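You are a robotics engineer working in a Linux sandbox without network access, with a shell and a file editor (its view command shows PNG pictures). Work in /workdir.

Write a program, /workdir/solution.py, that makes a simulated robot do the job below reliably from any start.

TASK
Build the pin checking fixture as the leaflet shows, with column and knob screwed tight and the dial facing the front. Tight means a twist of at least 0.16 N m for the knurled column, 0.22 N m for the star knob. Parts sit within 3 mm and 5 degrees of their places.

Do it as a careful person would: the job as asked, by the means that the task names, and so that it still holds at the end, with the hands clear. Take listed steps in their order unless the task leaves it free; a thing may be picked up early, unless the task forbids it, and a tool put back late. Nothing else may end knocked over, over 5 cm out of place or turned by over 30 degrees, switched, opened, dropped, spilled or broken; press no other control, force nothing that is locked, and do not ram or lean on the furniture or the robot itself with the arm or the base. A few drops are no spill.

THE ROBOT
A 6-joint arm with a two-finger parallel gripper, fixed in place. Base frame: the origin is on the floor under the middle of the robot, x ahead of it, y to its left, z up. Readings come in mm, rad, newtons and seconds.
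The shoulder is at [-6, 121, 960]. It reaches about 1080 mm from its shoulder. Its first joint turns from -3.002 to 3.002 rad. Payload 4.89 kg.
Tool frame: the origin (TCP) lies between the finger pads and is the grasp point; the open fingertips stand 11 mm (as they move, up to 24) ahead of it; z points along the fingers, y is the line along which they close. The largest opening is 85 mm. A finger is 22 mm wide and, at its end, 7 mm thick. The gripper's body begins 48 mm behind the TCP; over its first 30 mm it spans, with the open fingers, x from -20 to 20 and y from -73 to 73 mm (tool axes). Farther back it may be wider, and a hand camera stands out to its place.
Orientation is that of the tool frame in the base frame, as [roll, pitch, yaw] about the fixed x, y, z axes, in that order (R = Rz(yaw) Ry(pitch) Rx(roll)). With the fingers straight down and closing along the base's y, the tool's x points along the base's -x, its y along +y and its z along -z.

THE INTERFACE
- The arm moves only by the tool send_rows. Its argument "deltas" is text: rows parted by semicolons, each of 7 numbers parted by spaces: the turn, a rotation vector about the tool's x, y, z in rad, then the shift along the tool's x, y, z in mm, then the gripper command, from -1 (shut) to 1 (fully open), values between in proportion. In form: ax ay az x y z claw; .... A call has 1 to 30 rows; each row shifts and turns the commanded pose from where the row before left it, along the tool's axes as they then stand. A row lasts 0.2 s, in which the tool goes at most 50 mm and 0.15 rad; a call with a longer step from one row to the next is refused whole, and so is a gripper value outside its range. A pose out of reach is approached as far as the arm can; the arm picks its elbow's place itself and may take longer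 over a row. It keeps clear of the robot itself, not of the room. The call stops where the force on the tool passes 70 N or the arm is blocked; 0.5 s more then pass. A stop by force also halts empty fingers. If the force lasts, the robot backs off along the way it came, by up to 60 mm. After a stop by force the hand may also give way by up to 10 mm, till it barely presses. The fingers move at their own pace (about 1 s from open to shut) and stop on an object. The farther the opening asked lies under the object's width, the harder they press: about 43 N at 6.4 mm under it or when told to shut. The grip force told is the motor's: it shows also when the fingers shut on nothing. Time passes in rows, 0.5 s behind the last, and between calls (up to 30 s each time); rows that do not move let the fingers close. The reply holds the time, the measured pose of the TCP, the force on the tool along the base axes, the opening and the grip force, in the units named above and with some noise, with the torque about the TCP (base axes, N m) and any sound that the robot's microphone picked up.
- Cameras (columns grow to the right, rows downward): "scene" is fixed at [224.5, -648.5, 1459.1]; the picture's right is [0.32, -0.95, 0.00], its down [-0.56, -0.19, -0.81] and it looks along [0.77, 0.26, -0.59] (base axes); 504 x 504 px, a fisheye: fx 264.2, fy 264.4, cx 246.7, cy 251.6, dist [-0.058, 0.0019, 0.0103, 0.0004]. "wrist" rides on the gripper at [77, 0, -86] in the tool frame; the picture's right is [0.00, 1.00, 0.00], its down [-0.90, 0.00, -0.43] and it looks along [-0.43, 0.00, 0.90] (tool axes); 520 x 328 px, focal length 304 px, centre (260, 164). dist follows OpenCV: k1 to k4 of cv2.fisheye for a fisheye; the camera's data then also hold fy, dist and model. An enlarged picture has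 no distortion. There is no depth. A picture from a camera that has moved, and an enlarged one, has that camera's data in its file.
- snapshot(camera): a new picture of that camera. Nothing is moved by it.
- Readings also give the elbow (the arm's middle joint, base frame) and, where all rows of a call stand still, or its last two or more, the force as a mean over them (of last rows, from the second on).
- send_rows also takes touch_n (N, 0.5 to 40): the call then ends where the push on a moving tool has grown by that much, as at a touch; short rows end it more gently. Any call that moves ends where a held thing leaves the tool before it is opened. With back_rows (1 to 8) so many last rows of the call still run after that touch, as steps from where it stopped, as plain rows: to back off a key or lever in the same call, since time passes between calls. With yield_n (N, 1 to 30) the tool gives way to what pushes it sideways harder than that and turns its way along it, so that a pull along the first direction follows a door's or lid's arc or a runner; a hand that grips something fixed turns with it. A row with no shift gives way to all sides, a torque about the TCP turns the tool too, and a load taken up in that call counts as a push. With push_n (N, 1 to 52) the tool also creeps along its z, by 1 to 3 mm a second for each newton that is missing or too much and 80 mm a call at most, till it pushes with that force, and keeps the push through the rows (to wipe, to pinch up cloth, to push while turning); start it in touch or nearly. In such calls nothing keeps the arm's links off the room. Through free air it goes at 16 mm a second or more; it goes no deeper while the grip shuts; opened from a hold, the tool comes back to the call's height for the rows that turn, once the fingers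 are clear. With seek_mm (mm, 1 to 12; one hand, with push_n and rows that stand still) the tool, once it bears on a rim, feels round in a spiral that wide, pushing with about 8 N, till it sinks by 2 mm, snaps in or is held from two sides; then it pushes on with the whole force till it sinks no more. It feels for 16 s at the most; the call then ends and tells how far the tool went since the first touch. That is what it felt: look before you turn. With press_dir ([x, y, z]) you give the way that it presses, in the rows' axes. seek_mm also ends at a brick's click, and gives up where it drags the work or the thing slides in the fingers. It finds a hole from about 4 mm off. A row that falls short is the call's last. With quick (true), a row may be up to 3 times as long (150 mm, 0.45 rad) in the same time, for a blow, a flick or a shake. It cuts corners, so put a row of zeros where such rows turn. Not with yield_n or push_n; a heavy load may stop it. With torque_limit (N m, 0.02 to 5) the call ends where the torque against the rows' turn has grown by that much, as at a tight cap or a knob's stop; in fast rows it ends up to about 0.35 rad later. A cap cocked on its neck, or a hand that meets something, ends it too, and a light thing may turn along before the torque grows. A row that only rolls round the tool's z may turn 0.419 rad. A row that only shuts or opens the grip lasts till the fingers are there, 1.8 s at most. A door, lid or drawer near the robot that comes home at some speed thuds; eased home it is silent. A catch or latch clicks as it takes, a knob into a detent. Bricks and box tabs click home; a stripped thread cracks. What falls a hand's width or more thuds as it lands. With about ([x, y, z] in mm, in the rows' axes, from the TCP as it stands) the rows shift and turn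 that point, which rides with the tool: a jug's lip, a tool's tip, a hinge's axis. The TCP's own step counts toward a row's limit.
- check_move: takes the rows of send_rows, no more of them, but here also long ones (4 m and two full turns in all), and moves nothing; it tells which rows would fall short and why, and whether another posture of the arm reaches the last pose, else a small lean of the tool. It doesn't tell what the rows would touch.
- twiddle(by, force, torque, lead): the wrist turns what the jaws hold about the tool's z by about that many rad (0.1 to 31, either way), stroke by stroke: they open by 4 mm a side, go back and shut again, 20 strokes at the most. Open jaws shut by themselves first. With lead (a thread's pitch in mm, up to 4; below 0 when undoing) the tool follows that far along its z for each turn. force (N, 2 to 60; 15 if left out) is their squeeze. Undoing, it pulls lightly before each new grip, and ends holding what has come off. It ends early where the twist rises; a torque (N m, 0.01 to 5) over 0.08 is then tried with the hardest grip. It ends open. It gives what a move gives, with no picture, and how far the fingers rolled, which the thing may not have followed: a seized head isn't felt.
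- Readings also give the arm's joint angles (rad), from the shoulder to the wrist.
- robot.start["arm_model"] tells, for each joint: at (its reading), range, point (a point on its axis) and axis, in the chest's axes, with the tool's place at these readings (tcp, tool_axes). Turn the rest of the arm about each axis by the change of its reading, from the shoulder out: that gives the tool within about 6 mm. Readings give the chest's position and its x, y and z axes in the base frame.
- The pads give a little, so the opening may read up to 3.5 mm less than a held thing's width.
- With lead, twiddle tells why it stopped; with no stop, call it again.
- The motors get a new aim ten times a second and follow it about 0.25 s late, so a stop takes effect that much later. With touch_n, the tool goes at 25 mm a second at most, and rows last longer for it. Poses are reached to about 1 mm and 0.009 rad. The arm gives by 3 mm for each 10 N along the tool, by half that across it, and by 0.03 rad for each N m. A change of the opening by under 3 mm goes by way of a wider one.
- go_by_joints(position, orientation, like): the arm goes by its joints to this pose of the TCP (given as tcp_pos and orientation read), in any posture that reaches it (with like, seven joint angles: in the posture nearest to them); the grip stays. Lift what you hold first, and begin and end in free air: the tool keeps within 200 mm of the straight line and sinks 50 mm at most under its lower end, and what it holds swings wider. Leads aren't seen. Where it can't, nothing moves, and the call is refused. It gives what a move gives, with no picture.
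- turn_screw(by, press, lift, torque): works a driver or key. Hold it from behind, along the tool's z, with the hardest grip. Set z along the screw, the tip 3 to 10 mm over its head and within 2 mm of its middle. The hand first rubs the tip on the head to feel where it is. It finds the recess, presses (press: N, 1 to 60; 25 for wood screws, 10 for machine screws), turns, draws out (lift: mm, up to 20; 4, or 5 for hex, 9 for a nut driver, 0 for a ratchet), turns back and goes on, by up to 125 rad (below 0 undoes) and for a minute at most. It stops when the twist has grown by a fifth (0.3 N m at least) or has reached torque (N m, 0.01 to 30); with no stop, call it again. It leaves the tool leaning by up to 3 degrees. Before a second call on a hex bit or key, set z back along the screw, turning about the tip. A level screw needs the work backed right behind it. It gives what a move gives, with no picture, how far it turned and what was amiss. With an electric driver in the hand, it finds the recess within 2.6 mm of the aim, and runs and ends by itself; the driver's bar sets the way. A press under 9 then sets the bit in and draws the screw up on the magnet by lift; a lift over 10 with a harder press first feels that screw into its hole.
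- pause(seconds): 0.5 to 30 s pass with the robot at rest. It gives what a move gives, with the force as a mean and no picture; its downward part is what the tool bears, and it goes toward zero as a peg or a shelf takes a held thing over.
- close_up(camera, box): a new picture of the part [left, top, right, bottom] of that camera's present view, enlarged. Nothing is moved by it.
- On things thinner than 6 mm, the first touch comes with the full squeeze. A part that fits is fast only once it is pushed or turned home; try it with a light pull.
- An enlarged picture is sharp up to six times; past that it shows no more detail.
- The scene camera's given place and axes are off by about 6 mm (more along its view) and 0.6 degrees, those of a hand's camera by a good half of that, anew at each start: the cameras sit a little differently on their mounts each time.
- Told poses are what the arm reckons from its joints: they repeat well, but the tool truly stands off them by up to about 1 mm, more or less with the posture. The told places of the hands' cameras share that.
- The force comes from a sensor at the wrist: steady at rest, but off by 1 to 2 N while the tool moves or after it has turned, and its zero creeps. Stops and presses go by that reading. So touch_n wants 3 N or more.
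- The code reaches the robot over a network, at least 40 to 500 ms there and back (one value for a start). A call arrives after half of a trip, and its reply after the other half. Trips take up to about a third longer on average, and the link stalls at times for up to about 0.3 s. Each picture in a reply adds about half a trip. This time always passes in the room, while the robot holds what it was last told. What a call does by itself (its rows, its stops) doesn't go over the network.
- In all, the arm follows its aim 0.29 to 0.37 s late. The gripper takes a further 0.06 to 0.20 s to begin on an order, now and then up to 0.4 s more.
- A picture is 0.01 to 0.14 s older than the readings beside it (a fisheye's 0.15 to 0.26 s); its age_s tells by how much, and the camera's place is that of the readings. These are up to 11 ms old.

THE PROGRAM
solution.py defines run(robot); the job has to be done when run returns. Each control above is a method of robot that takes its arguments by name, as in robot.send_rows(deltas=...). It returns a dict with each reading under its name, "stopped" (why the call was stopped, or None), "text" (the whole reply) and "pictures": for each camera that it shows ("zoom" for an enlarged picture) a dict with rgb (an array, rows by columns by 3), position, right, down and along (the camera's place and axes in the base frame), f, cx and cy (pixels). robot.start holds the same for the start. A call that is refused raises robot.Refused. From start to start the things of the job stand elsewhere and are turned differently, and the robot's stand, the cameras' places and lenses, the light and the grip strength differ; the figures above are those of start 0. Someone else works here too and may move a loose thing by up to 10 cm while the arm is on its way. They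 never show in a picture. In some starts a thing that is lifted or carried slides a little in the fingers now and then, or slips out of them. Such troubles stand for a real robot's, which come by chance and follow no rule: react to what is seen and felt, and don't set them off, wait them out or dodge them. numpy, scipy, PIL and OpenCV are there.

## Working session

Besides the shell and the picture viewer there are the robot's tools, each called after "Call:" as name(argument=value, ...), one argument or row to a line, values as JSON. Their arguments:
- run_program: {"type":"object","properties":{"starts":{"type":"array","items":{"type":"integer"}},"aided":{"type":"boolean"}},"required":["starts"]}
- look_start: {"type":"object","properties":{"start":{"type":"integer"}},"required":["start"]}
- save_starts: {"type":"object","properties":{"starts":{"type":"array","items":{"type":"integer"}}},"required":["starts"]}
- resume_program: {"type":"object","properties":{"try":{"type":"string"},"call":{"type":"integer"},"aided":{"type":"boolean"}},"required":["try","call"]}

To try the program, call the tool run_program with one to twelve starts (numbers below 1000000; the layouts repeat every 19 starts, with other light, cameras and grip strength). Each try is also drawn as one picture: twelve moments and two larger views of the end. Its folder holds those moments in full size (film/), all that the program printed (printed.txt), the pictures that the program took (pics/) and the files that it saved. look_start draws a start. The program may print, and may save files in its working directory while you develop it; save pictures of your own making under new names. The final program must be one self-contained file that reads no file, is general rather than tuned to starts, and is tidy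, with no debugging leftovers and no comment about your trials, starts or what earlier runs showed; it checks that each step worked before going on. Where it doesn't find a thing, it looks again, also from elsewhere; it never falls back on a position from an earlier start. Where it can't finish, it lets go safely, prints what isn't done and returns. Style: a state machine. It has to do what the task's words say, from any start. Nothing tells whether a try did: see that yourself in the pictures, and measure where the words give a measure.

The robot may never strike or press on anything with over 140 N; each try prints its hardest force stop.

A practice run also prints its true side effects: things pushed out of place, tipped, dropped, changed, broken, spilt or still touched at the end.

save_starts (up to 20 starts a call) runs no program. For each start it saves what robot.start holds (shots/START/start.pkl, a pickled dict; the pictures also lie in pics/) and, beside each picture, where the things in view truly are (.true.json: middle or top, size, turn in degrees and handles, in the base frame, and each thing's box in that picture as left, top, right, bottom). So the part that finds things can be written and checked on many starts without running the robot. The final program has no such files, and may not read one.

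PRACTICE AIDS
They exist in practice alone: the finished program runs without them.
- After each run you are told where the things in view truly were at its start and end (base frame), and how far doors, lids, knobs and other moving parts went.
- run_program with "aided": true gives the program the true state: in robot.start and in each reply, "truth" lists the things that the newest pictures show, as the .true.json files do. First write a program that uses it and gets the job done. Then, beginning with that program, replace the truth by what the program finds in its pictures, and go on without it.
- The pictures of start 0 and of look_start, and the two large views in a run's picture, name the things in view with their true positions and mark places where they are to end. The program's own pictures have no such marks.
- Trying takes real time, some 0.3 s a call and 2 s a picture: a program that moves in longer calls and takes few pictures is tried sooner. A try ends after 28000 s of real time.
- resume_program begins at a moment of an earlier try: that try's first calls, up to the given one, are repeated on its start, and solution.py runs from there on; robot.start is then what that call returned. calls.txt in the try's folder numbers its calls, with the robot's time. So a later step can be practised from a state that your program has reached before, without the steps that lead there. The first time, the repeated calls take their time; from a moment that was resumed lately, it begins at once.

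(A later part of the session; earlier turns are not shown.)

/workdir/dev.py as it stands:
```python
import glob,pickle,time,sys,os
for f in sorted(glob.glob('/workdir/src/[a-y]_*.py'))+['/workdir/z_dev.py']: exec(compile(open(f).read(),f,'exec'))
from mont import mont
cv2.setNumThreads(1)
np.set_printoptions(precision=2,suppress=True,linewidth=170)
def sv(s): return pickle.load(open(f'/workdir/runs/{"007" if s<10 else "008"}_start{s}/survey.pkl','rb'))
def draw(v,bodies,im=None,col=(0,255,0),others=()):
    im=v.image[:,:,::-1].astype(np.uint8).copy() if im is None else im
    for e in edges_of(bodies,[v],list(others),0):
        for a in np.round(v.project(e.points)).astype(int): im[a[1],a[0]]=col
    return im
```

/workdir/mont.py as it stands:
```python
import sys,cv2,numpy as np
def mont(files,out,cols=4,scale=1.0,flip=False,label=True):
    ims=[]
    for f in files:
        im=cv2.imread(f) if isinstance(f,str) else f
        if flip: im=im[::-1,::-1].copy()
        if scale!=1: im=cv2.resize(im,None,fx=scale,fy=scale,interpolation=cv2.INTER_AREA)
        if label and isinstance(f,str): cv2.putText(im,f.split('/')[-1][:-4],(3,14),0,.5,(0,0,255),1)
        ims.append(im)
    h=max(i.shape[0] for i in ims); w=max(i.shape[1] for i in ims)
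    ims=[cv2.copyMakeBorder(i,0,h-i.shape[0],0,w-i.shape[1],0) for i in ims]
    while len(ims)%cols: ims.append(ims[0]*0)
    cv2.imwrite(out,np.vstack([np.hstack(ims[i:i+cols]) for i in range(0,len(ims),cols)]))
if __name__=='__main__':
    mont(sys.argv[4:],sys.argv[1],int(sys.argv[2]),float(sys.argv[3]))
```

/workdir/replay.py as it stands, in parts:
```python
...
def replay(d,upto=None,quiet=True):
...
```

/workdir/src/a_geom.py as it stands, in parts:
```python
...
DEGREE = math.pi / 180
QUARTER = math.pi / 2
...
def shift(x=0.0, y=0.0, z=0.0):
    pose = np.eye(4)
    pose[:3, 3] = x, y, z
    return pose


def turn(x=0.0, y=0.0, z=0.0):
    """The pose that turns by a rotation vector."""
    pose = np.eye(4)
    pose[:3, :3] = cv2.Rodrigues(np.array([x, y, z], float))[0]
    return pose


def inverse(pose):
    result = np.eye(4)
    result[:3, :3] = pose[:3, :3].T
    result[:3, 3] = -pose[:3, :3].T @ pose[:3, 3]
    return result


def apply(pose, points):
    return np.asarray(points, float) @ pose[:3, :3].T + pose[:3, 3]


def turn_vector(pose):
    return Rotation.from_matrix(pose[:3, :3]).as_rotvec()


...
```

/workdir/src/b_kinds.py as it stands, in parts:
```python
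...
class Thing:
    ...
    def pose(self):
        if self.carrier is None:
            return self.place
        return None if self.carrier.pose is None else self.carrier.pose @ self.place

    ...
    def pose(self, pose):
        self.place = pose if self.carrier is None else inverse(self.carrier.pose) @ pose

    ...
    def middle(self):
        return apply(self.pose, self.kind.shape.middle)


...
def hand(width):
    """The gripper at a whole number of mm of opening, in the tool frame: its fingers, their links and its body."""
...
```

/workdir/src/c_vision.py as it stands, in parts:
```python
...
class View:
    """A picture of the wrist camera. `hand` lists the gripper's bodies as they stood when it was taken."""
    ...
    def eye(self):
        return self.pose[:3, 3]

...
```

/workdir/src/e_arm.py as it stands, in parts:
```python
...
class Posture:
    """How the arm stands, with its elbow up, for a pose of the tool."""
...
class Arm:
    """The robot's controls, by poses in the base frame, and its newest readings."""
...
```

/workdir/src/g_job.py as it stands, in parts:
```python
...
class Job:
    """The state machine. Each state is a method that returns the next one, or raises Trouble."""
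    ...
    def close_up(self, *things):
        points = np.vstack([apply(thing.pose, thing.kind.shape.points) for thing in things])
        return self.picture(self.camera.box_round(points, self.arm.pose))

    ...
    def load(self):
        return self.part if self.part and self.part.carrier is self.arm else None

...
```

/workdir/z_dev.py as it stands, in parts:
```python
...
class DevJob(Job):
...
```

View /workdir/pics/leaflet.png

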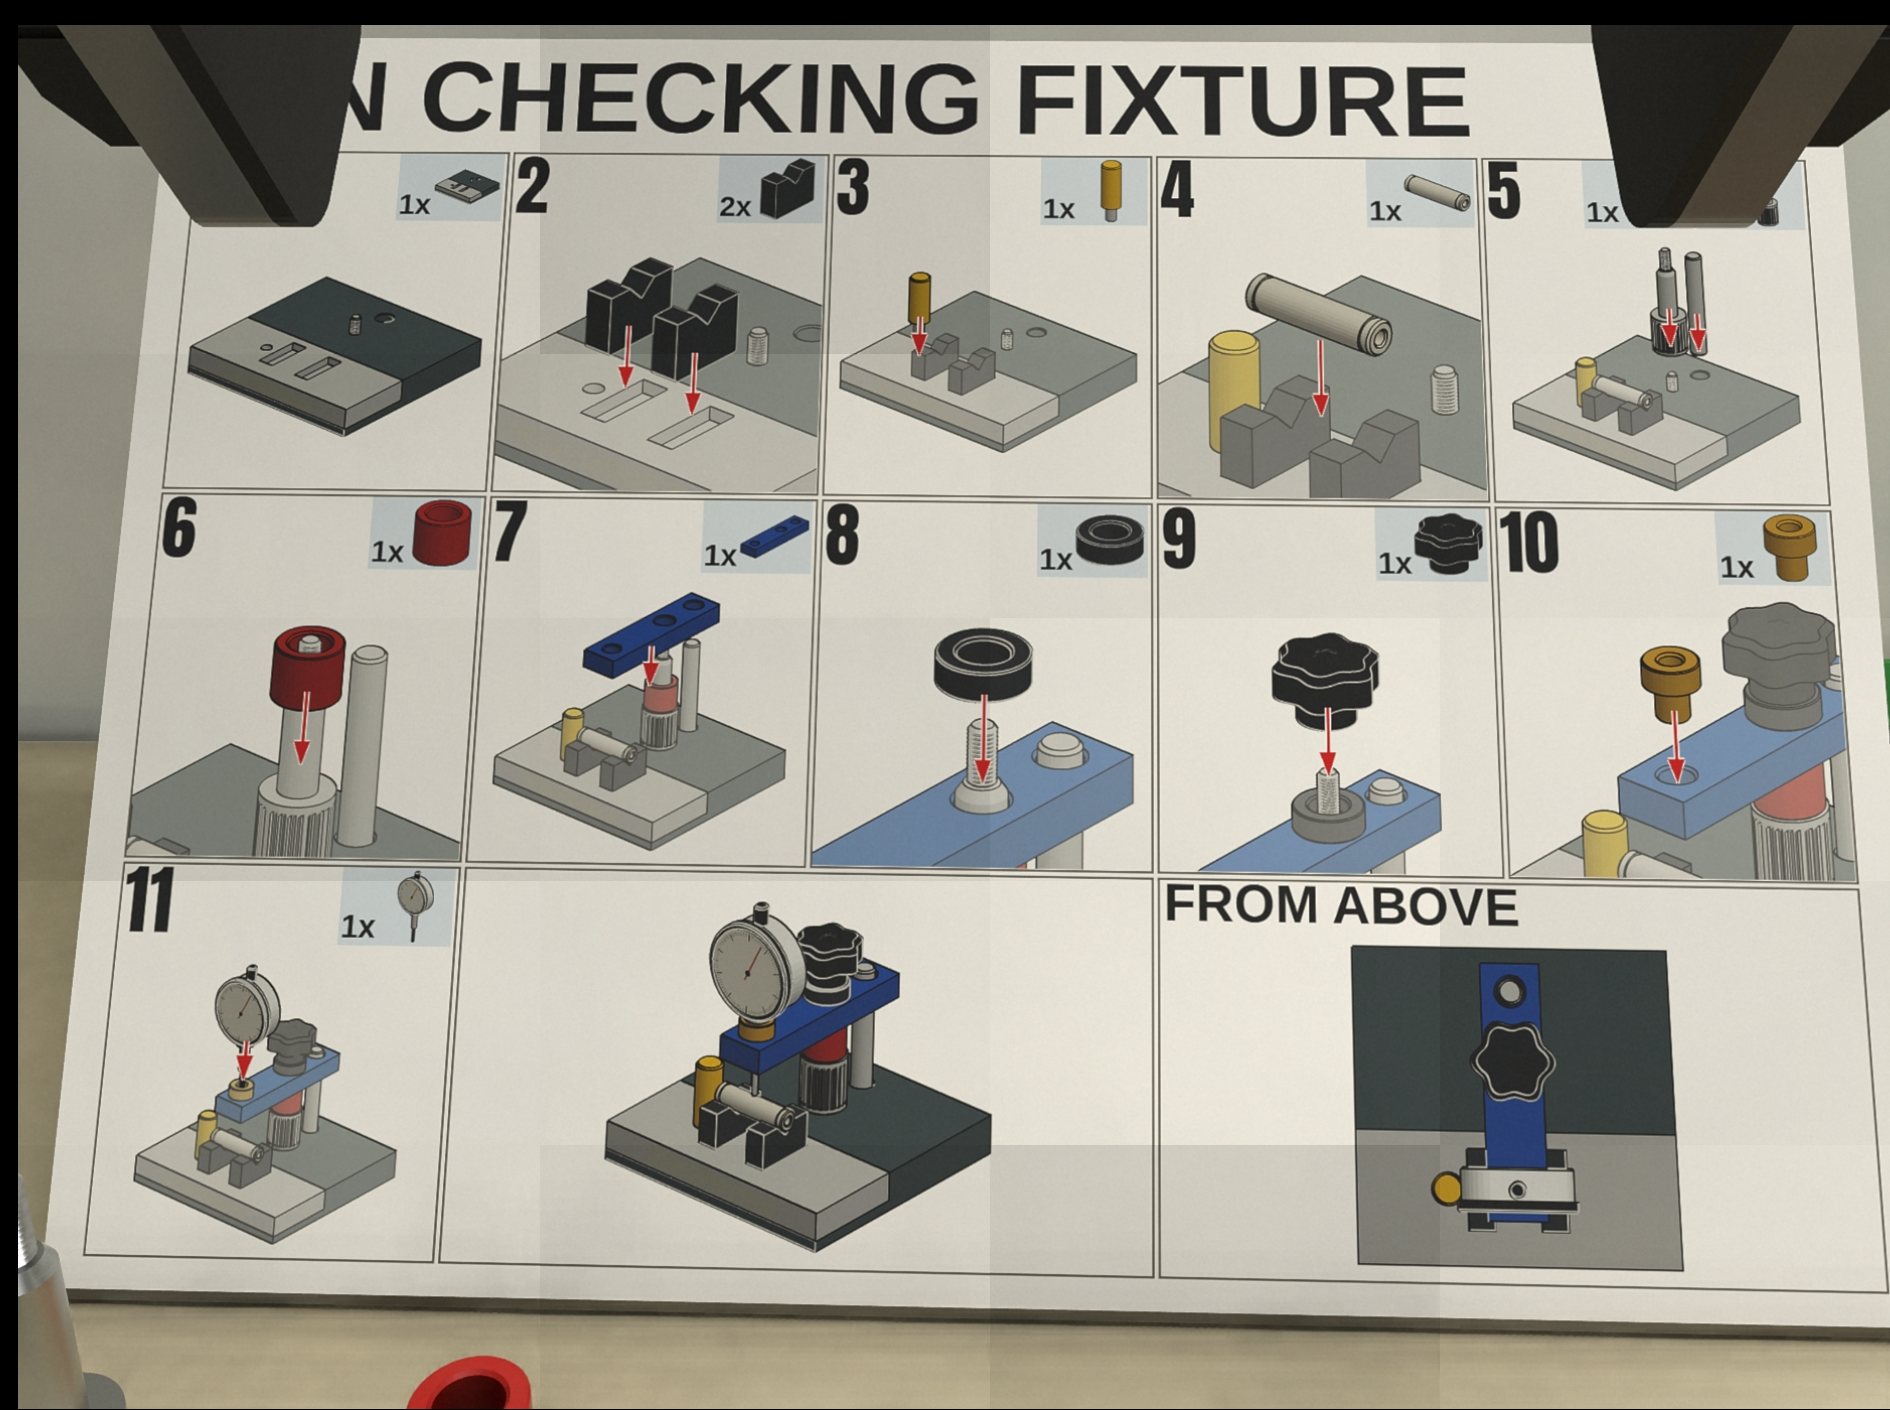

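```bash
cd /workdir && cat > dbg5.py <<'EOF'
from dev import *
def P(r):
    T=shift(*r['tcp_pos']); T[:3,:3]=Rotation.from_euler('xyz',r['orientation']).as_matrix(); return T
for d in sys.argv[1:]:
    log=pickle.load(open(d+'/log.pkl','rb'))
    rows=[]
    for i,(n,kw,r) in enumerate(log):
        if 'tcp_pos' in r: T=P(r); last=i
        for k,p in r.get('pictures',{}).items():
            if k=='scene': continue
            C=shift(*p['position']); C[:3,:3]=np.c_[p['right'],p['down'],p['along']]
            rows.append((i,i-last,T,C))
    # C.p = T.p + R m + o
    A=np.vstack([np.c_[T[:3,:3],np.eye(3)] for _,_,T,C in rows]); b=np.concatenate([C[:3,3]-T[:3,3] for _,_,T,C in rows])
    x=np.linalg.lstsq(A,b,rcond=None)[0]; print(d,x,(A@x-b).reshape(-1,3).std(0))
    for i,di,T,C in rows[:60]:
        m=inverse(T)@C
        print(i,di,T[:3,3],'roll %.1f'%Posture(T).roll,'base off',C[:3,3]-apply(T,[77,0,-86]),'rot',turn_vector(m@inverse(turn(y=-0.4447)@turn(z=QUARTER)))/DEGREE)
EOF
OMP_NUM_THREADS=1 python dbg5.py runs/015_start6; cat start0/pics/000_wrist.json; python - <<'EOF'
import pickle
log=pickle.load(open('/workdir/runs/015_start6/log.pkl','rb'))
print(log[0][2]['text'][:1500]); print(log[41]); 
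EOF
```

```text
runs/015_start6 [ 76.83  -0.04 -86.3   -0.63  -0.45  -0.43] [0.16 0.16 0.16]
0 0 [ 601.2  176.9 1034.5] roll 0.1 base off [-0.3  -0.68 -0.2 ] rot [ 0.02 -0.01 -0.04]
3 1 [ 450.4  -10.4 1109.9] roll -0.3 base off [-0.45 -0.51 -0.07] rot [ 0.02 -0.03 -0.03]
4 2 [ 450.4  -10.4 1109.9] roll -0.3 base off [-0.45 -0.51 -0.07] rot [ 0.02 -0.03 -0.03]
6 1 [ 451.   419.4 1111.4] roll 0.5 base off [-0.44 -0.59 -0.17] rot [ 0.07 -0.03 -0.03]
7 2 [ 451.   419.4 1111.4] roll 0.5 base off [-0.44 -0.59 -0.17] rot [ 0.07 -0.04 -0.03]
9 1 [ 569.6  419.6 1110.2] roll 0.5 base off [-0.26 -0.36 -0.34] rot [ 0.03 -0.05 -0.02]
10 2 [ 569.6  419.6 1110.2] roll 0.5 base off [-0.26 -0.36 -0.34] rot [ 0.02 -0.04 -0.02]
12 1 [ 720.2  420.8 1110.9] roll 0.4 base off [-0.74 -0.34 -0.27] rot [ 0.   -0.01 -0.05]
13 2 [ 720.2  420.8 1110.9] roll 0.4 base off [-0.84 -0.34 -0.27] rot [ 0.   -0.   -0.05]
15 1 [ 721.1  -10.  1108.5] roll -0.2 base off [-0.54 -0.83 -0.25] rot [0.05 0.07 0.01]
16 2 [ 721.1  -10.  1108.5] roll -0.2 base off [-0.54 -0.83 -0.25] rot [0.04 0.07 0.01]
18 1 [ 570.4  -10.  1110.4] roll -0.3 base off [-0.3  -0.83 -0.25] rot [ 0.06  0.01 -0.07]
19 2 [ 570.4  -10.  1110.4] roll -0.3 base off [-0.3  -0.83 -0.25] rot [ 0.05  0.   -0.07]
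21 1 [587.5 108.3 955.3] roll -2.1 base off [-0.63  0.04 -0.01] rot [-0.05  0.06  0.07]
23 1 [590.3 108.1 955.4] roll -0.0 base off [-0.57 -0.35 -0.22] rot [ 0.07 -0.04  0.  ]
25 1 [588.5 107.4 955.2] roll 2.1 base off [-0.75 -0.7  -0.15] rot [ 0.   -0.11 -0.06]
27 1 [589.3 108.7 875. ] roll 2.1 base off [-0.74 -0.75 -0.1 ] rot [-0.    0.   -0.07]
29 1 [589.3 108.7 875.1] roll 0.0 base off [-0.41 -0.44 -0.21] rot [ 0.08 -0.03  0.03]
31 1 [589.  108.  874.9] roll -2.1 base off [-0.84 -0.35 -0.32] rot [ 0.02 -0.04  0.09]
33 1 [403.5  64.9 965. ] roll -0.4 base off [-0.36 -0.39 -0.1 ] rot [ 0.09 -0.05  0.03]
35 1 [453.4  72.  859.6] roll -0.5 base off [-0.6  -0.41 -0.21] rot [ 0.08 -0.05  0.1 ]
37 1 [467.5  75.9 845.2] roll 1.1 base off [-0.51 -0.51 -0.38] rot [ 0.09 -0.03 -0.05]
42 1 [467.5  76.1 775. ] roll 1.1 base off [-0.63 -0.62 -0.11] rot [-0.03 -0.07 -0.01]
45 1 [556.  127.3 909.9] roll -0.0 base off [-0.53 -0.57  0.02] rot [0.01 0.07 0.01]
47 1 [555.4 127.3 812.6] roll -0.0 base off [-0.81 -0.58  0.16] rot [ 0.07 -0.02  0.02]
48 2 [555.4 127.3 812.6] roll -0.0 base off [-0.81 -0.58  0.16] rot [ 0.07 -0.02  0.01]
57 1 [546.6 127.1 865.4] roll -0.0 base off [-0.56 -0.24 -0.13] rot [ 0.07  0.   -0.02]
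59 1 [556.  134.4 865.4] roll 1.6 base off [-0.7 -0.4 -0.2] rot [ 0.01 -0.04 -0.08]
61 1 [419.1  20.  965.8] roll -0.4 base off [-0.19 -0.48  0.09] rot [0.03 0.04 0.03]
63 1 [483.7  35.4 859.1] roll 1.3 base off [-0.81 -0.63  0.  ] rot [-0.01  0.01 -0.03]
65 1 [483.9  22.8 844.9] roll -0.3 base off [-0.11 -0.45 -0.35] rot [0.1  0.   0.07]
70 1 [484.3  21.7 775.1] roll -0.3 base off [-0.49 -0.29 -0.29] rot [ 0.08  0.05 -0.03]
73 1 [554.1  93.3 910.1] roll -0.1 base off [-0.26 -0.7  -0.49] rot [ 0.02 -0.01 -0.06]
75 1 [554.5  92.5 812.7] roll -0.1 base off [-0.37 -0.6  -0.21] rot [ 0.03  0.03 -0.06]
76 2 [554.5  92.5 812.7] roll -0.1 base off [-0.37 -0.6  -0.11] rot [ 0.03  0.02 -0.06]
87 1 [547.3  92.9 864.4] roll -0.1 base off [-0.17 -0.26 -0.15] rot [ 0.06  0.02 -0.01]
89 1 [556.  101.1 865.7] roll 1.5 base off [-0.79 -0.81 -0.08] rot [-0.02 -0.04 -0.01]
91 1 [499.6 185.  976.7] roll -0.3 base off [-0.55 -0.52 -0.09] rot [-0.02  0.08 -0.05]
93 1 [544.9 212.4 872.9] roll 0.4 base off [-0.45 -0.41 -0.28] rot [ 0.02  0.   -0.05]
95 1 [560.8 208.5 873.3] roll -1.2 base off [-0.51 -0.36 -0.17] rot [-0.03  0.01  0.05]
100 1 [559.5 208.2 803.1] roll -1.2 base off [-0.59 -0.38 -0.15] rot [0.05 0.06 0.03]
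103 1 [554.3 143.1 937.8] roll 0.3 base off [-0.38 -0.43 -0.03] rot [ 0.06 -0.    0.01]
105 1 [554.2 144.6 840.8] roll 0.3 base off [-0.44 -0.59 -0.03] rot [ 0.04 -0.01  0.02]
106 2 [554.2 144.6 840.8] roll 0.3 base off [-0.44 -0.59 -0.03] rot [ 0.04 -0.01  0.02]
117 1 [546.7 145.5 871.1] roll 0.3 base off [-0.58 -0.68 -0.3 ] rot [ 0.01 -0.05  0.01]
119 1 [552.9 134.  871. ] roll -1.3 base off [-0.62 -0.46 -0.25] rot [ 0.05  0.   -0.02]
121 1 [473.6 335.6 975.4] roll -0.3 base off [-0.44 -0.18  0.07] rot [0.   0.06 0.01]
123 1 [510.3 381.2 871.3] roll 0.8 base off [-0.7  -0.71 -0.24] rot [ 0.04  0.03 -0.04]
125 1 [529.2 392.8 853.4] roll -0.7 base off [-0.6  -0.31 -0.06] rot [0.03 0.04 0.02]
130 1 [523.9 376.5 785.8] roll -0.7 base off [-0.59 -0.3   0.  ] rot [-0.06  0.03  0.03]
133 1 [555.6 109.7 902.6] roll 1.4 base off [-0.84 -0.6  -0.1 ] rot [ 0.   -0.05 -0.04]
135 1 [556.4 110.7 827.9] roll 1.4 base off [-0.84 -0.8  -0.  ] rot [ 0.   -0.06 -0.05]
136 2 [556.4 110.7 827.9] roll 1.4 base off [-0.84 -0.8  -0.  ] rot [-0.   -0.06 -0.05]
144 1 [555.6 117.2 882.7] roll 1.5 base off [-0.67 -0.74  0.27] rot [-0.04 -0.    0.03]
146 1 [546.6 111.5 882.9] roll -0.0 base off [-0.54 -0.59 -0.21] rot [ 0.05 -0.   -0.  ]
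148 1 [676.3 174.2 995.7] roll -0.2 base off [-0.22 -0.58 -0.43] rot [-0.01  0.02 -0.01]
150 1 [714.8 193.6 909.6] roll 0.2 base off [-0.67 -0.35  0.  ] rot [ 0.08 -0.06  0.02]
152 1 [738.3 190.  880.4] roll 1.8 base off [-0.73 -0.55 -0.05] rot [ 0.01 -0.03 -0.09]
157 1 [738.8 190.4 780.8] roll 1.8 base off [-0.69 -0.62  0.1 ] rot [-0.03 -0.02  0.02]
160 1 [612.5 108.7 914.7] roll -0.6 base off [-0.38 -0.18  0.09] rot [ 0.06 -0.    0.03]
{"position": [255.4, 298.1, 1121.5], "right": [0.0, 1.0, 0.0018], "down": [0.9029, -0.0008, 0.4298], "along": [0.4298, 0.0015, -0.9029], "f": 303.9, "cx": 260.0, "cy": 164.0, "age_s": 0.023}time: 0.0
tcp_pos: [601.2, 176.9, 1034.5]
orientation: [3.142, 0.0, 3.141]
wrist_force: [0.0, 0.0, 0.0]
wrist_torque: [0.0, 0.0, 0.0]
width: 85.1
finger_force: 0.1
joint angles: [0.079, 0.178, 0.0, 1.656, 1.833, 1.571, 0.079]
elbow: [134.0, 13.1, 1378.0]
chest position: [0.2, -0.0, 959.8]
chest axes: [[1.0, 0.0, 0.0], [0.0, 1.0, 0.0], [0.0, 0.0, 1.0]]
('send_rows', {'deltas': '0.00000 0.00000 0.00000 0.00000 0.00000 0.00000 -1.00000;0.00000 0.00000 0.00000 0.00000 0.00000 0.00000 -1.00000;0.00000 0.00000 0.00000 0.00000 0.00000 0.00000 -1.00000'}, {'stopped': None, 'text': "time: 91.5\ntcp_pos: [467.5, 76.1, 775.0]\norientation: [3.135, -0.004, 1.909]\nwrist_force: [-0.7, 0.3, 0.1]\nmean force: [-0.57, 0.08, -0.11]\nwrist_torque: [-0.01, -0.11, 0.01]\nwidth: 11.8\nfinger_force: 23.6\njoint angles: [-0.148, 0.281, 0.0, 2.405, 2.69, 1.564, 1.084]\nelbow: [177.0, -11.1, 1367.8]\njoints allow a turn about the tool's z of: [1.92, -4.014]\nchest position: [0.2, -0.0, 959.8]\nchest axes: [[1.0, 0.0, 0.0], [0.0, 1.0, 0.0], [0.0, 0.0, 1.0]]", 'time': 91.5, 'tcp_pos': [467.5, 76.1, 775.0], 'orientation': [3.135, -0.004, 1.909], 'wrist_force': [-0.7, 0.3, 0.1],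 'mean force': [-0.57, 0.08, -0.11], 'wrist_torque': [-0.01, -0.11, 0.01], 'width': 11.8, 'finger_force': 23.6, 'joint angles': [-0.148, 0.281, 0.0, 2.405, 2.69, 1.564, 1.084], 'elbow': [177.0, -11.1, 1367.8], "joints allow a turn about the tool's z of": [1.92, -4.014], 'chest position': [0.2, -0.0, 959.8], 'chest axes': [[1.0, 0.0, 0.0], [0.0, 1.0, 0.0], [0.0, 0.0, 1.0]], 'truth': [{'name': 'fixture base', 'centre': [594.0, 110.0, 759.0], 'size': [150.0, 144.0, 38.0], 'yaw': -90.0, 'tilt': 0, 'foot_top_z': [740.0, 778.0]}, {'name': 'vee block', 'centre': [485.0, 22.0, 753.0], 'size': [12.0, 36.0, 26.0], 'yaw': -86.0, 'tilt': 0, 'foot_top_z': [740.0, 766.0]}, {'name': 'vee block', 'centre': [467.0, 77.0, 753.0], 'size': [12.0, 36.0, 26.0], 'yaw': 19.0, 'tilt': 0, 'foot_top_z': [740.0, 766.0]}, {'name': 'reference pin', 'centre': [524.0, 377.0, 763.0], 'size': [12.0, 12.0, 48.0], 'yaw': -18.0, 'tilt': 90, 'foot_top_z': [757.0, 770.0]}, {'name': 'end stop', 'centre': [561.0, 209.0, 764.0], 'size': [15.0, 15.0, 49.0], 'yaw': -26.0, 'tilt': 0, 'foot_top_z': [740.0, 789.0]}, {'name': 'guide rod', 'centre': [641.0, -59.0, 788.0], 'size': [12.0, 12.0, 85.0], 'yaw': -93.0, 'tilt': 0, 'foot_top_z': [746.0, 831.0]}, {'name': 'height sleeve', 'centre': [755.0, 117.0, 750.0], 'size': [24.0, 24.0, 20.0], 'yaw': -156.0, 'tilt': 0, 'foot_top_z': [740.0, 760.0]}, {'name': 'gauge arm', 'centre': [434.0, -77.0, 747.0], 'size': [28.0, 117.0, 14.0], 'yaw': -157.0, 'tilt': 0, 'foot_top_z': [740.0, 754.0]}, {'name': 'thick washer', 'centre': [721.0, 39.0, 744.0], 'size': [26.0, 26.0, 9.0], 'yaw': -54.0, 'tilt': 0, 'foot_top_z': [740.0, 749.0]}, {'name': 'brass bush', 'centre': [633.0, -292.0, 751.0], 'size': [20.0, 20.0, 22.0], 'yaw': 110.0, 'tilt': 0, 'foot_top_z': [740.0, 762.0]}, {'name':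 'dial gauge', 'centre': [723.0, -85.0, 750.0], 'size': [56.0, 20.0, 114.0], 'yaw': 1.0, 'tilt': 90, 'foot_top_z': [740.0, 760.0]}, {'name': 'knurled column', 'centre': [739.0, 190.0, 783.0], 'size': [26.0, 26.0, 86.0], 'yaw': 142.0, 'tilt': 0, 'foot_top_z': [740.0, 826.0]}, {'name': 'star knob', 'centre': [724.0, 279.0, 752.0], 'size': [39.0, 34.0, 25.0], 'yaw': 87.0, 'tilt': 0, 'foot_top_z': [740.0, 765.0]}, {'name': 'parts block', 'centre': [636.0, -138.0, 767.0], 'size': [220.0, 60.0, 54.0], 'yaw': -93.0, 'tilt': 0, 'foot_top_z': [740.0, 794.0]}, {'name': 'pin cradle', 'centre': [524.0, 377.0, 750.0], 'size': [70.0, 50.0, 20.0], 'yaw': -108.0, 'tilt': 0, 'foot_top_z': [740.0, 760.0]}, {'name': 'leaflet', 'centre': [892.0, 15.0, 873.0], 'size': [420.0, 193.0, 265.0], 'yaw': -91.0, 'tilt': 0, 'foot_top_z': [740.0, 1005.0]}], 'pictures': {}})
```

```bash
cd /workdir && cat > dbg6.py <<'EOF'
from replay import *
import io,contextlib
mode=sys.argv[2]
if mode=='A':
    def picture(self, box=None):
        if box is None: picture = self.robot.snapshot(camera='wrist')['pictures']['wrist']
        else: picture = self.robot.close_up(camera='wrist', box=box)['pictures']['zoom']
        view = View(self.camera, picture)
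        view.told=self.arm.pose@self.camera.mount
        view.hand = [(shape, self.arm.pose) for shape in hand(round(self.arm.width))[:2]]
        return view
    Job.picture=picture
job=replay(sys.argv[1],quiet=False,upto=235)
EOF
(OMP_NUM_THREADS=1 python dbg6.py runs/015_start6 A > /tmp/A.txt &  OMP_NUM_THREADS=1 python dbg6.py runs/015_start6 B > /tmp/B.txt; wait); for m in A B; do echo $m; grep -E 'calibration|IN-HAND|   base |load s=.*[^]]$|verify s' /tmp/$m.txt | cut -c1-130; done; grep -A1 'grip off' /tmp/A.txt | grep load
```

```text
A
   calibration 0.9805665016174316 [-0.49  2.82 -3.09 -0.4   0.05  0.02]
B
   calibration 0.9750576615333557 [-1.18  2.35 -3.29 -0.39  0.06  0.03]
   base from high s=0.87 seen=0.81 [592.84 109.4  739.95   0.01  -0.01 -89.99]
   base from low s=0.98 seen=0.55 [593.39 109.15 739.88   0.01  -0.01 -90.13]
   base s=0.96 seen=0.90 [593.3  109.4  739.91   0.01  -0.01 -90.06]
   verify s=0.96 seen=0.87 [-0.15 -0.17 -0.26 -0.05  0.51  0.16]
   IN-HAND error (tool frame) [ 0.75  0.59 -0.37] tilt 0.4 in hand at [ 0.23 -0.98 35.03] roll -0.0
   base from high s=0.93 seen=0.77 [593.36 109.29 739.67   0.01  -0.01 -90.03]
   base from low s=0.99 seen=0.51 [593.74 109.65 739.61   0.01  -0.01 -89.96]
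   base s=0.91 seen=0.87 [593.22 109.54 740.24   0.01  -0.01 -90.  ]
   verify s=0.98 seen=0.87 [-0.   -0.1   0.21 -0.1   0.04 -0.  ]
   IN-HAND error (tool frame) [ 0.87  0.61 -0.55] tilt 0.6 in hand at [-1.01 -0.97 34.81] roll -0.1
   base from high s=0.97 seen=0.77 [592.77 109.43 740.16   0.01  -0.01 -90.01]
   base from low s=0.99 seen=0.60 [593.4  109.18 740.04   0.01  -0.01 -90.02]
   base s=0.96 seen=0.90 [593.34 109.24 739.93   0.01  -0.01 -90.01]
   verify s=1.00 seen=0.89 [ 0.58 -0.03  0.26  0.03  0.15 -0.03]
   IN-HAND error (tool frame) [ 1.39 -0.55 -5.38] tilt 2.9 in hand at [-1.05 -1.59 62.59] roll 0.2
   base from high s=0.99 seen=1.00 [593.17 109.31 740.17   0.01  -0.01 -89.83]
   base from low s=0.98 seen=1.00 [593.34 109.05 740.4    0.01  -0.01 -89.9 ]
   base s=0.91 seen=1.00 [593.27 109.4  739.99   0.01  -0.01 -90.02]
   verify s=0.80 seen=1.00 [ 1.73 -0.1  -2.7  -0.03 -0.26 -0.15]
   IN-HAND error (tool frame) [-1.09  0.38 -0.15] tilt 0.3 in hand at [-6.21 -1.06 21.72] roll 1.4
   base from high s=0.97 seen=1.00 [593.31 109.33 740.07   0.01  -0.01 -89.98]
   base from low s=0.96 seen=1.00 [593.43 109.28 739.86   0.01  -0.01 -89.99]
   base s=0.92 seen=1.00 [593.17 109.29 739.78   0.01  -0.01 -90.06]
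   verify s=0.83 seen=1.00 [ 0.11  0.04  0.65 -0.05 -0.16 -0.01]
   IN-HAND error (tool frame) [0.7  0.08 1.47] tilt 0.4 in hand at [ 0.21 -0.56 40.3 ] roll -0.3
   base from high s=0.98 seen=1.00 [593.08 109.79 740.14   0.01  -0.01 -90.04]
   base from low s=0.94 seen=1.00 [593.22 109.69 740.28   0.01  -0.01 -90.04]
   base s=0.88 seen=1.00 [593.04 109.58 740.22   0.01  -0.01 -90.04]
   verify s=0.29 seen=0.75 [-0.4   1.69  0.21 -0.39 -0.33  0.03]
   IN-HAND error (tool frame) [-3.65  1.58 13.26] tilt 0.8 in hand at [-1.5  -0.42 79.69] roll 0.2
   base from high s=0.90 seen=1.00 [593.13 109.16 740.27   0.01  -0.01 -89.96]
   base from low s=0.93 seen=1.00 [593.04 109.36 740.18   0.01  -0.01 -89.95]
   base s=0.90 seen=1.00 [593.32 109.45 740.     0.01  -0.01 -90.02]
   verify s=0.97 seen=0.80 [-0.22  0.08  0.96 -0.14  0.2   0.04]
   IN-HAND error (tool frame) [ 1.16  0.55 -3.82] tilt 1.1 in hand at [-0.89 -0.69 31.97] roll -0.8
```

```bash
cd /workdir && cat /tmp/A.txt | cut -c1-200 | tail
```

```text
>> survey  call 0 t=0
>> calibrate  call 19 t=26
   calibration 0.9805665016174316 [-0.49  2.82 -3.09 -0.4   0.05  0.02]
   WRONG leaflet None [892.0, 15.0, 873.0]
   WRONG knurled column None [739.0, 190.0, 783.0]
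>> choose  call 31 t=56
>> locate left vee block call 31 t=56
left vee block, locate: the arm did not get there (it fell short)
>> recover left vee block call 32 t=73
```

```bash
cd /workdir && sed -i 's/^job=replay/Arm.miss=lambda s,g:0\njob=replay/' dbg6.py && OMP_NUM_THREADS=1 python dbg6.py runs/015_start6 A > /tmp/A.txt; grep -E 'calibration|IN-HAND|   base |verify s|STOP|load|aim s' /tmp/A.txt | cut -c1-130; tail -3 /tmp/A.txt
```

```text
   calibration 0.9805665016174316 [-0.49  2.82 -3.09 -0.4   0.05  0.02]
   aim s=0.00 seen=0.00 [0. 0. 0. 0. 0. 0.]
   aim s=0.00 seen=0.00 [0. 0. 0. 0. 0. 0.]
left vee block, aim: it is not where it was seen
>> recover left vee block call 37 t=81
```

```bash
cd /workdir && python - <<'EOF'
s=open('dbg6.py').read()
s=s.replace("Arm.miss=","""_ut=DevJob.use_truth
def ut(s):
    _ut(s); a,b=s.world.parts[:2]
    if a.middle[1]<b.middle[1]: a.pose,b.pose=b.pose,a.pose
DevJob.use_truth=ut
Arm.miss=""")
open('dbg6.py','w').write(s)
EOF
OMP_NUM_THREADS=1 python dbg6.py runs/015_start6 A > /tmp/A.txt; grep -E 'calibration|IN-HAND|   base |verify s|STOP|load|aim s' /tmp/A.txt | cut -c1-130; tail -3 /tmp/A.txt
```

```text
   calibration 0.9805665016174316 [-0.49  2.82 -3.09 -0.4   0.05  0.02]
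   aim s=0.92 seen=1.00 [ 0.17 -0.3  -0.03  0.   -0.    0.3 ]
   load s=0.94 seen=0.54 [-0.89 -0.01  0.01 -0.14 -0.03  0.04]
   base from high s=0.88 seen=0.80 [593.96 110.   739.98   0.01  -0.01 -89.92]
   base from low s=0.97 seen=0.53 [594.39 109.96 739.65   0.01  -0.01 -90.08]
   load s=0.99 seen=0.54 [-0.49 -0.15  0.79  0.06  0.14 -0.02] slide 0.9 [ 0.64 -0.01  0.3   0.22 -1.63  0.  ]
   base s=0.91 seen=0.90 [593.94 109.81 740.13   0.01  -0.01 -90.06]
   verify s=0.96 seen=0.87 [-0.16 -0.18 -0.14 -0.02  0.5   0.14]
   IN-HAND error (tool frame) [ 0.67  0.29 -0.72] tilt 0.4 in hand at [-0.32 -0.27 35.05] roll -0.0
   aim s=0.93 seen=1.00 [-0.41  0.06  1.08 -0.   -0.    0.08]
   load s=0.98 seen=0.54 [-0.24 -0.09  0.   -0.03  0.01 -0.04]
   base from high s=0.93 seen=0.77 [593.89 109.91 739.95   0.01  -0.01 -90.05]
   base from low s=0.83 seen=0.49 [594.17 110.06 739.9    0.01  -0.01 -90.14]
   load s=0.99 seen=0.52 [-1.73 -0.04  1.76 -0.01 -0.37  0.01] slide 1.6 [-1.53 -0.06  0.17  0.1   2.91  0.06]
   base s=0.94 seen=0.87 [593.9  110.06 740.05   0.01  -0.01 -89.99]
   verify s=0.98 seen=0.87 [ 0.05 -0.07 -0.09 -0.06  0.1   0.06]
   IN-HAND error (tool frame) [-0.35  0.35  0.73] tilt 0.6 in hand at [-0.51 -0.27 34.03] roll -0.1
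   aim s=0.99 seen=1.00 [-0.71 -0.15  0.83  0.    0.   -2.89]
   load s=0.97 seen=0.68 [-0.54 -0.75 -0.01  0.62 -0.12  0.01]
   base from high s=0.97 seen=0.77 [593.56 110.01 739.99   0.01  -0.01 -89.96]
   base from low s=0.99 seen=0.59 [594.18 109.85 739.92   0.01  -0.01 -89.96]
   load s=1.00 seen=0.64 [ 0.16 -0.2  -0.38  0.37 -0.2   0.01] slide 0.1 [-0.11  0.05  0.08  0.09  0.14  0.  ]
   base s=0.96 seen=0.90 [593.97 110.04 740.09   0.01  -0.01 -89.97]
   verify s=1.00 seen=0.89 [ 0.64 -0.04  0.35  0.03  0.15 -0.06]
   IN-HAND error (tool frame) [ 1.41 -0.35 -5.25] tilt 2.8 in hand at [-1.46 -0.94 62.26] roll 0.2
   aim s=0.92 seen=1.00 [ 0.15  0.24  1.02  0.   -0.    0.06]
   load s=0.77 seen=0.42 [-0.16 -0.11  0.01  0.    0.04  0.04]
   base from high s=0.99 seen=1.00 [593.89 109.88 740.13   0.01  -0.01 -89.83]
   base from low s=0.98 seen=1.00 [594.1  109.82 740.14   0.01  -0.01 -89.91]
   load s=1.00 seen=0.44 [-0.13  0.01  0.45  0.04 -0.87 -0.31] slide 8.4 [  7.44  -0.18   1.52   0.   -14.66  -0.11]
   base s=0.90 seen=1.00 [593.9  110.21 740.15   0.01  -0.01 -89.92]
   verify s=0.75 seen=1.00 [ 0.63 -0.64 -0.75 -0.01  0.02  0.89]
   IN-HAND error (tool frame) [-1.73 -0.22  0.17] tilt 14.5 in hand at [-3.25 -0.34 19.82] roll 1.4
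   aim s=0.88 seen=1.00 [ 0.02  0.09  0.73 -0.   -0.    0.13]
   load s=0.88 seen=0.64 [-0.34  0.12  0.   -0.02  0.09  0.01]
   base from high s=0.96 seen=1.00 [593.8  109.77 739.94   0.01  -0.01 -89.89]
   base from low s=0.91 seen=1.00 [594.09 110.05 739.98   0.01  -0.01 -89.86]
   load s=0.86 seen=0.66 [-0.16  0.01  0.38 -0.01  0.32 -0.  ] slide 0.2 [-0.08 -0.    0.1   0.01 -0.04 -0.01]
   base s=0.90 seen=1.00 [593.79 110.07 740.33   0.01  -0.01 -89.99]
   verify s=0.85 seen=1.00 [ 0.14 -0.21  1.   -0.01 -0.15 -0.01]
   IN-HAND error (tool frame) [0.6  0.1  0.79] tilt 0.4 in hand at [-0.22  0.08 40.08] roll -0.3
   aim s=0.93 seen=0.72 [-0.26 -0.25  0.05 -0.    0.   -0.11]
   load s=0.68 seen=0.60 [-0.06  0.4  -0.   -0.23  0.01 -0.  ]
   base from high s=0.98 seen=1.00 [593.56 110.05 740.4    0.01  -0.01 -89.95]
   base from low s=0.97 seen=1.00 [593.92 110.15 740.19   0.01  -0.01 -89.97]
   load s=0.98 seen=0.60 [-0.47 -0.27  1.    0.14  0.35 -0.  ] slide 1.5 [-0.97  0.07  1.09  0.29  0.18 -0.  ]
   base s=0.85 seen=1.00 [593.88 110.18 740.05   0.01  -0.01 -89.96]
   verify s=0.33 seen=0.75 [-0.35  1.68  0.44 -0.43 -0.65  0.01]
   IN-HAND error (tool frame) [-6.58  1.86 13.21] tilt 1.7 in hand at [ 0.79  0.11 79.65] roll 0.2
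   aim s=0.99 seen=1.00 [-0.27  0.03  0.57  0.    0.    0.31]
   load s=0.99 seen=0.75 [ 0.    0.   -0.01 -0.1   0.17 -0.03]
   base from high s=0.91 seen=1.00 [594.03 109.72 740.09   0.01  -0.01 -89.91]
   base from low s=0.92 seen=1.00 [593.88 110.09 740.19   0.01  -0.01 -89.92]
   load s=1.00 seen=0.70 [ 0.13  0.01 -0.07  0.01  0.54  0.  ] slide 0.1 [ 0.14  0.01  0.02  0.04 -0.38  0.01]
   base s=0.88 seen=1.00 [593.9  110.12 739.92   0.01  -0.01 -89.98]
   verify s=0.96 seen=0.80 [-0.2   0.04  1.01 -0.05  0.1  -0.05]
   IN-HAND error (tool frame) [ 0.83 -0.04 -3.73] tilt 1.1 in hand at [-1.41  0.01 31.89] roll -0.8
STOP at 236 send_rows
>> choose height sleeve call 235 t=661
>> locate gauge arm call 235 t=661
STOP at 236 send_rows
```

```bash
cd /workdir && cat dbg2.py; grep -o '; the commanded pose.*' runs/015_start6/trace.txt | sort | uniq -c | head -5; OMP_NUM_THREADS=1 python dbg2.py runs/015_start6 | sed -n 10,75p
```

```text
from dev import *
log=pickle.load(open(sys.argv[1]+'/log.pkl','rb'))
def P(r):
    T=shift(*r['tcp_pos']); T[:3,:3]=Rotation.from_euler('xyz',r['orientation']).as_matrix(); return T
cmd=P(log[0][2])
for i,(n,kw,r) in enumerate(log[:int(sys.argv[2])]):
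    if n!='send_rows': continue
    rows=np.array([x.split() for x in kw['deltas'].split(';')],float)
    for x in rows: cmd=cmd@shift(*x[3:6])@turn(*x[:3])
    m=P(r); mv=np.linalg.norm(rows[:,3:6],axis=1); last=mv[mv>0][-1] if (mv>0).any() else 0
    print(i,len(rows),'last %.1f'%last,np.r_[m[:3,3]-cmd[:3,3],turn_vector(m@inverse(cmd))/DEGREE],[k for k in kw if k!='deltas'],(r['stopped'] or '')[:20])
    if r['stopped'] or 'push_n' in kw: cmd=m
print(log[49][2]['text'])
      3 ; the commanded pose is now the measured one 
      8 ; the commanded pose now lies on the row's line, as far along as the tool got 
      1 ; the commanded pose now lies on the row's line, as far along as the tool got)Traceback (most recent call last):
  File "/workdir/dbg2.py", line 6, in <module>
    for i,(n,kw,r) in enumerate(log[:int(sys.argv[2])]):
                                         ~~~~~~~~^^^
IndexError: list index out of range
```

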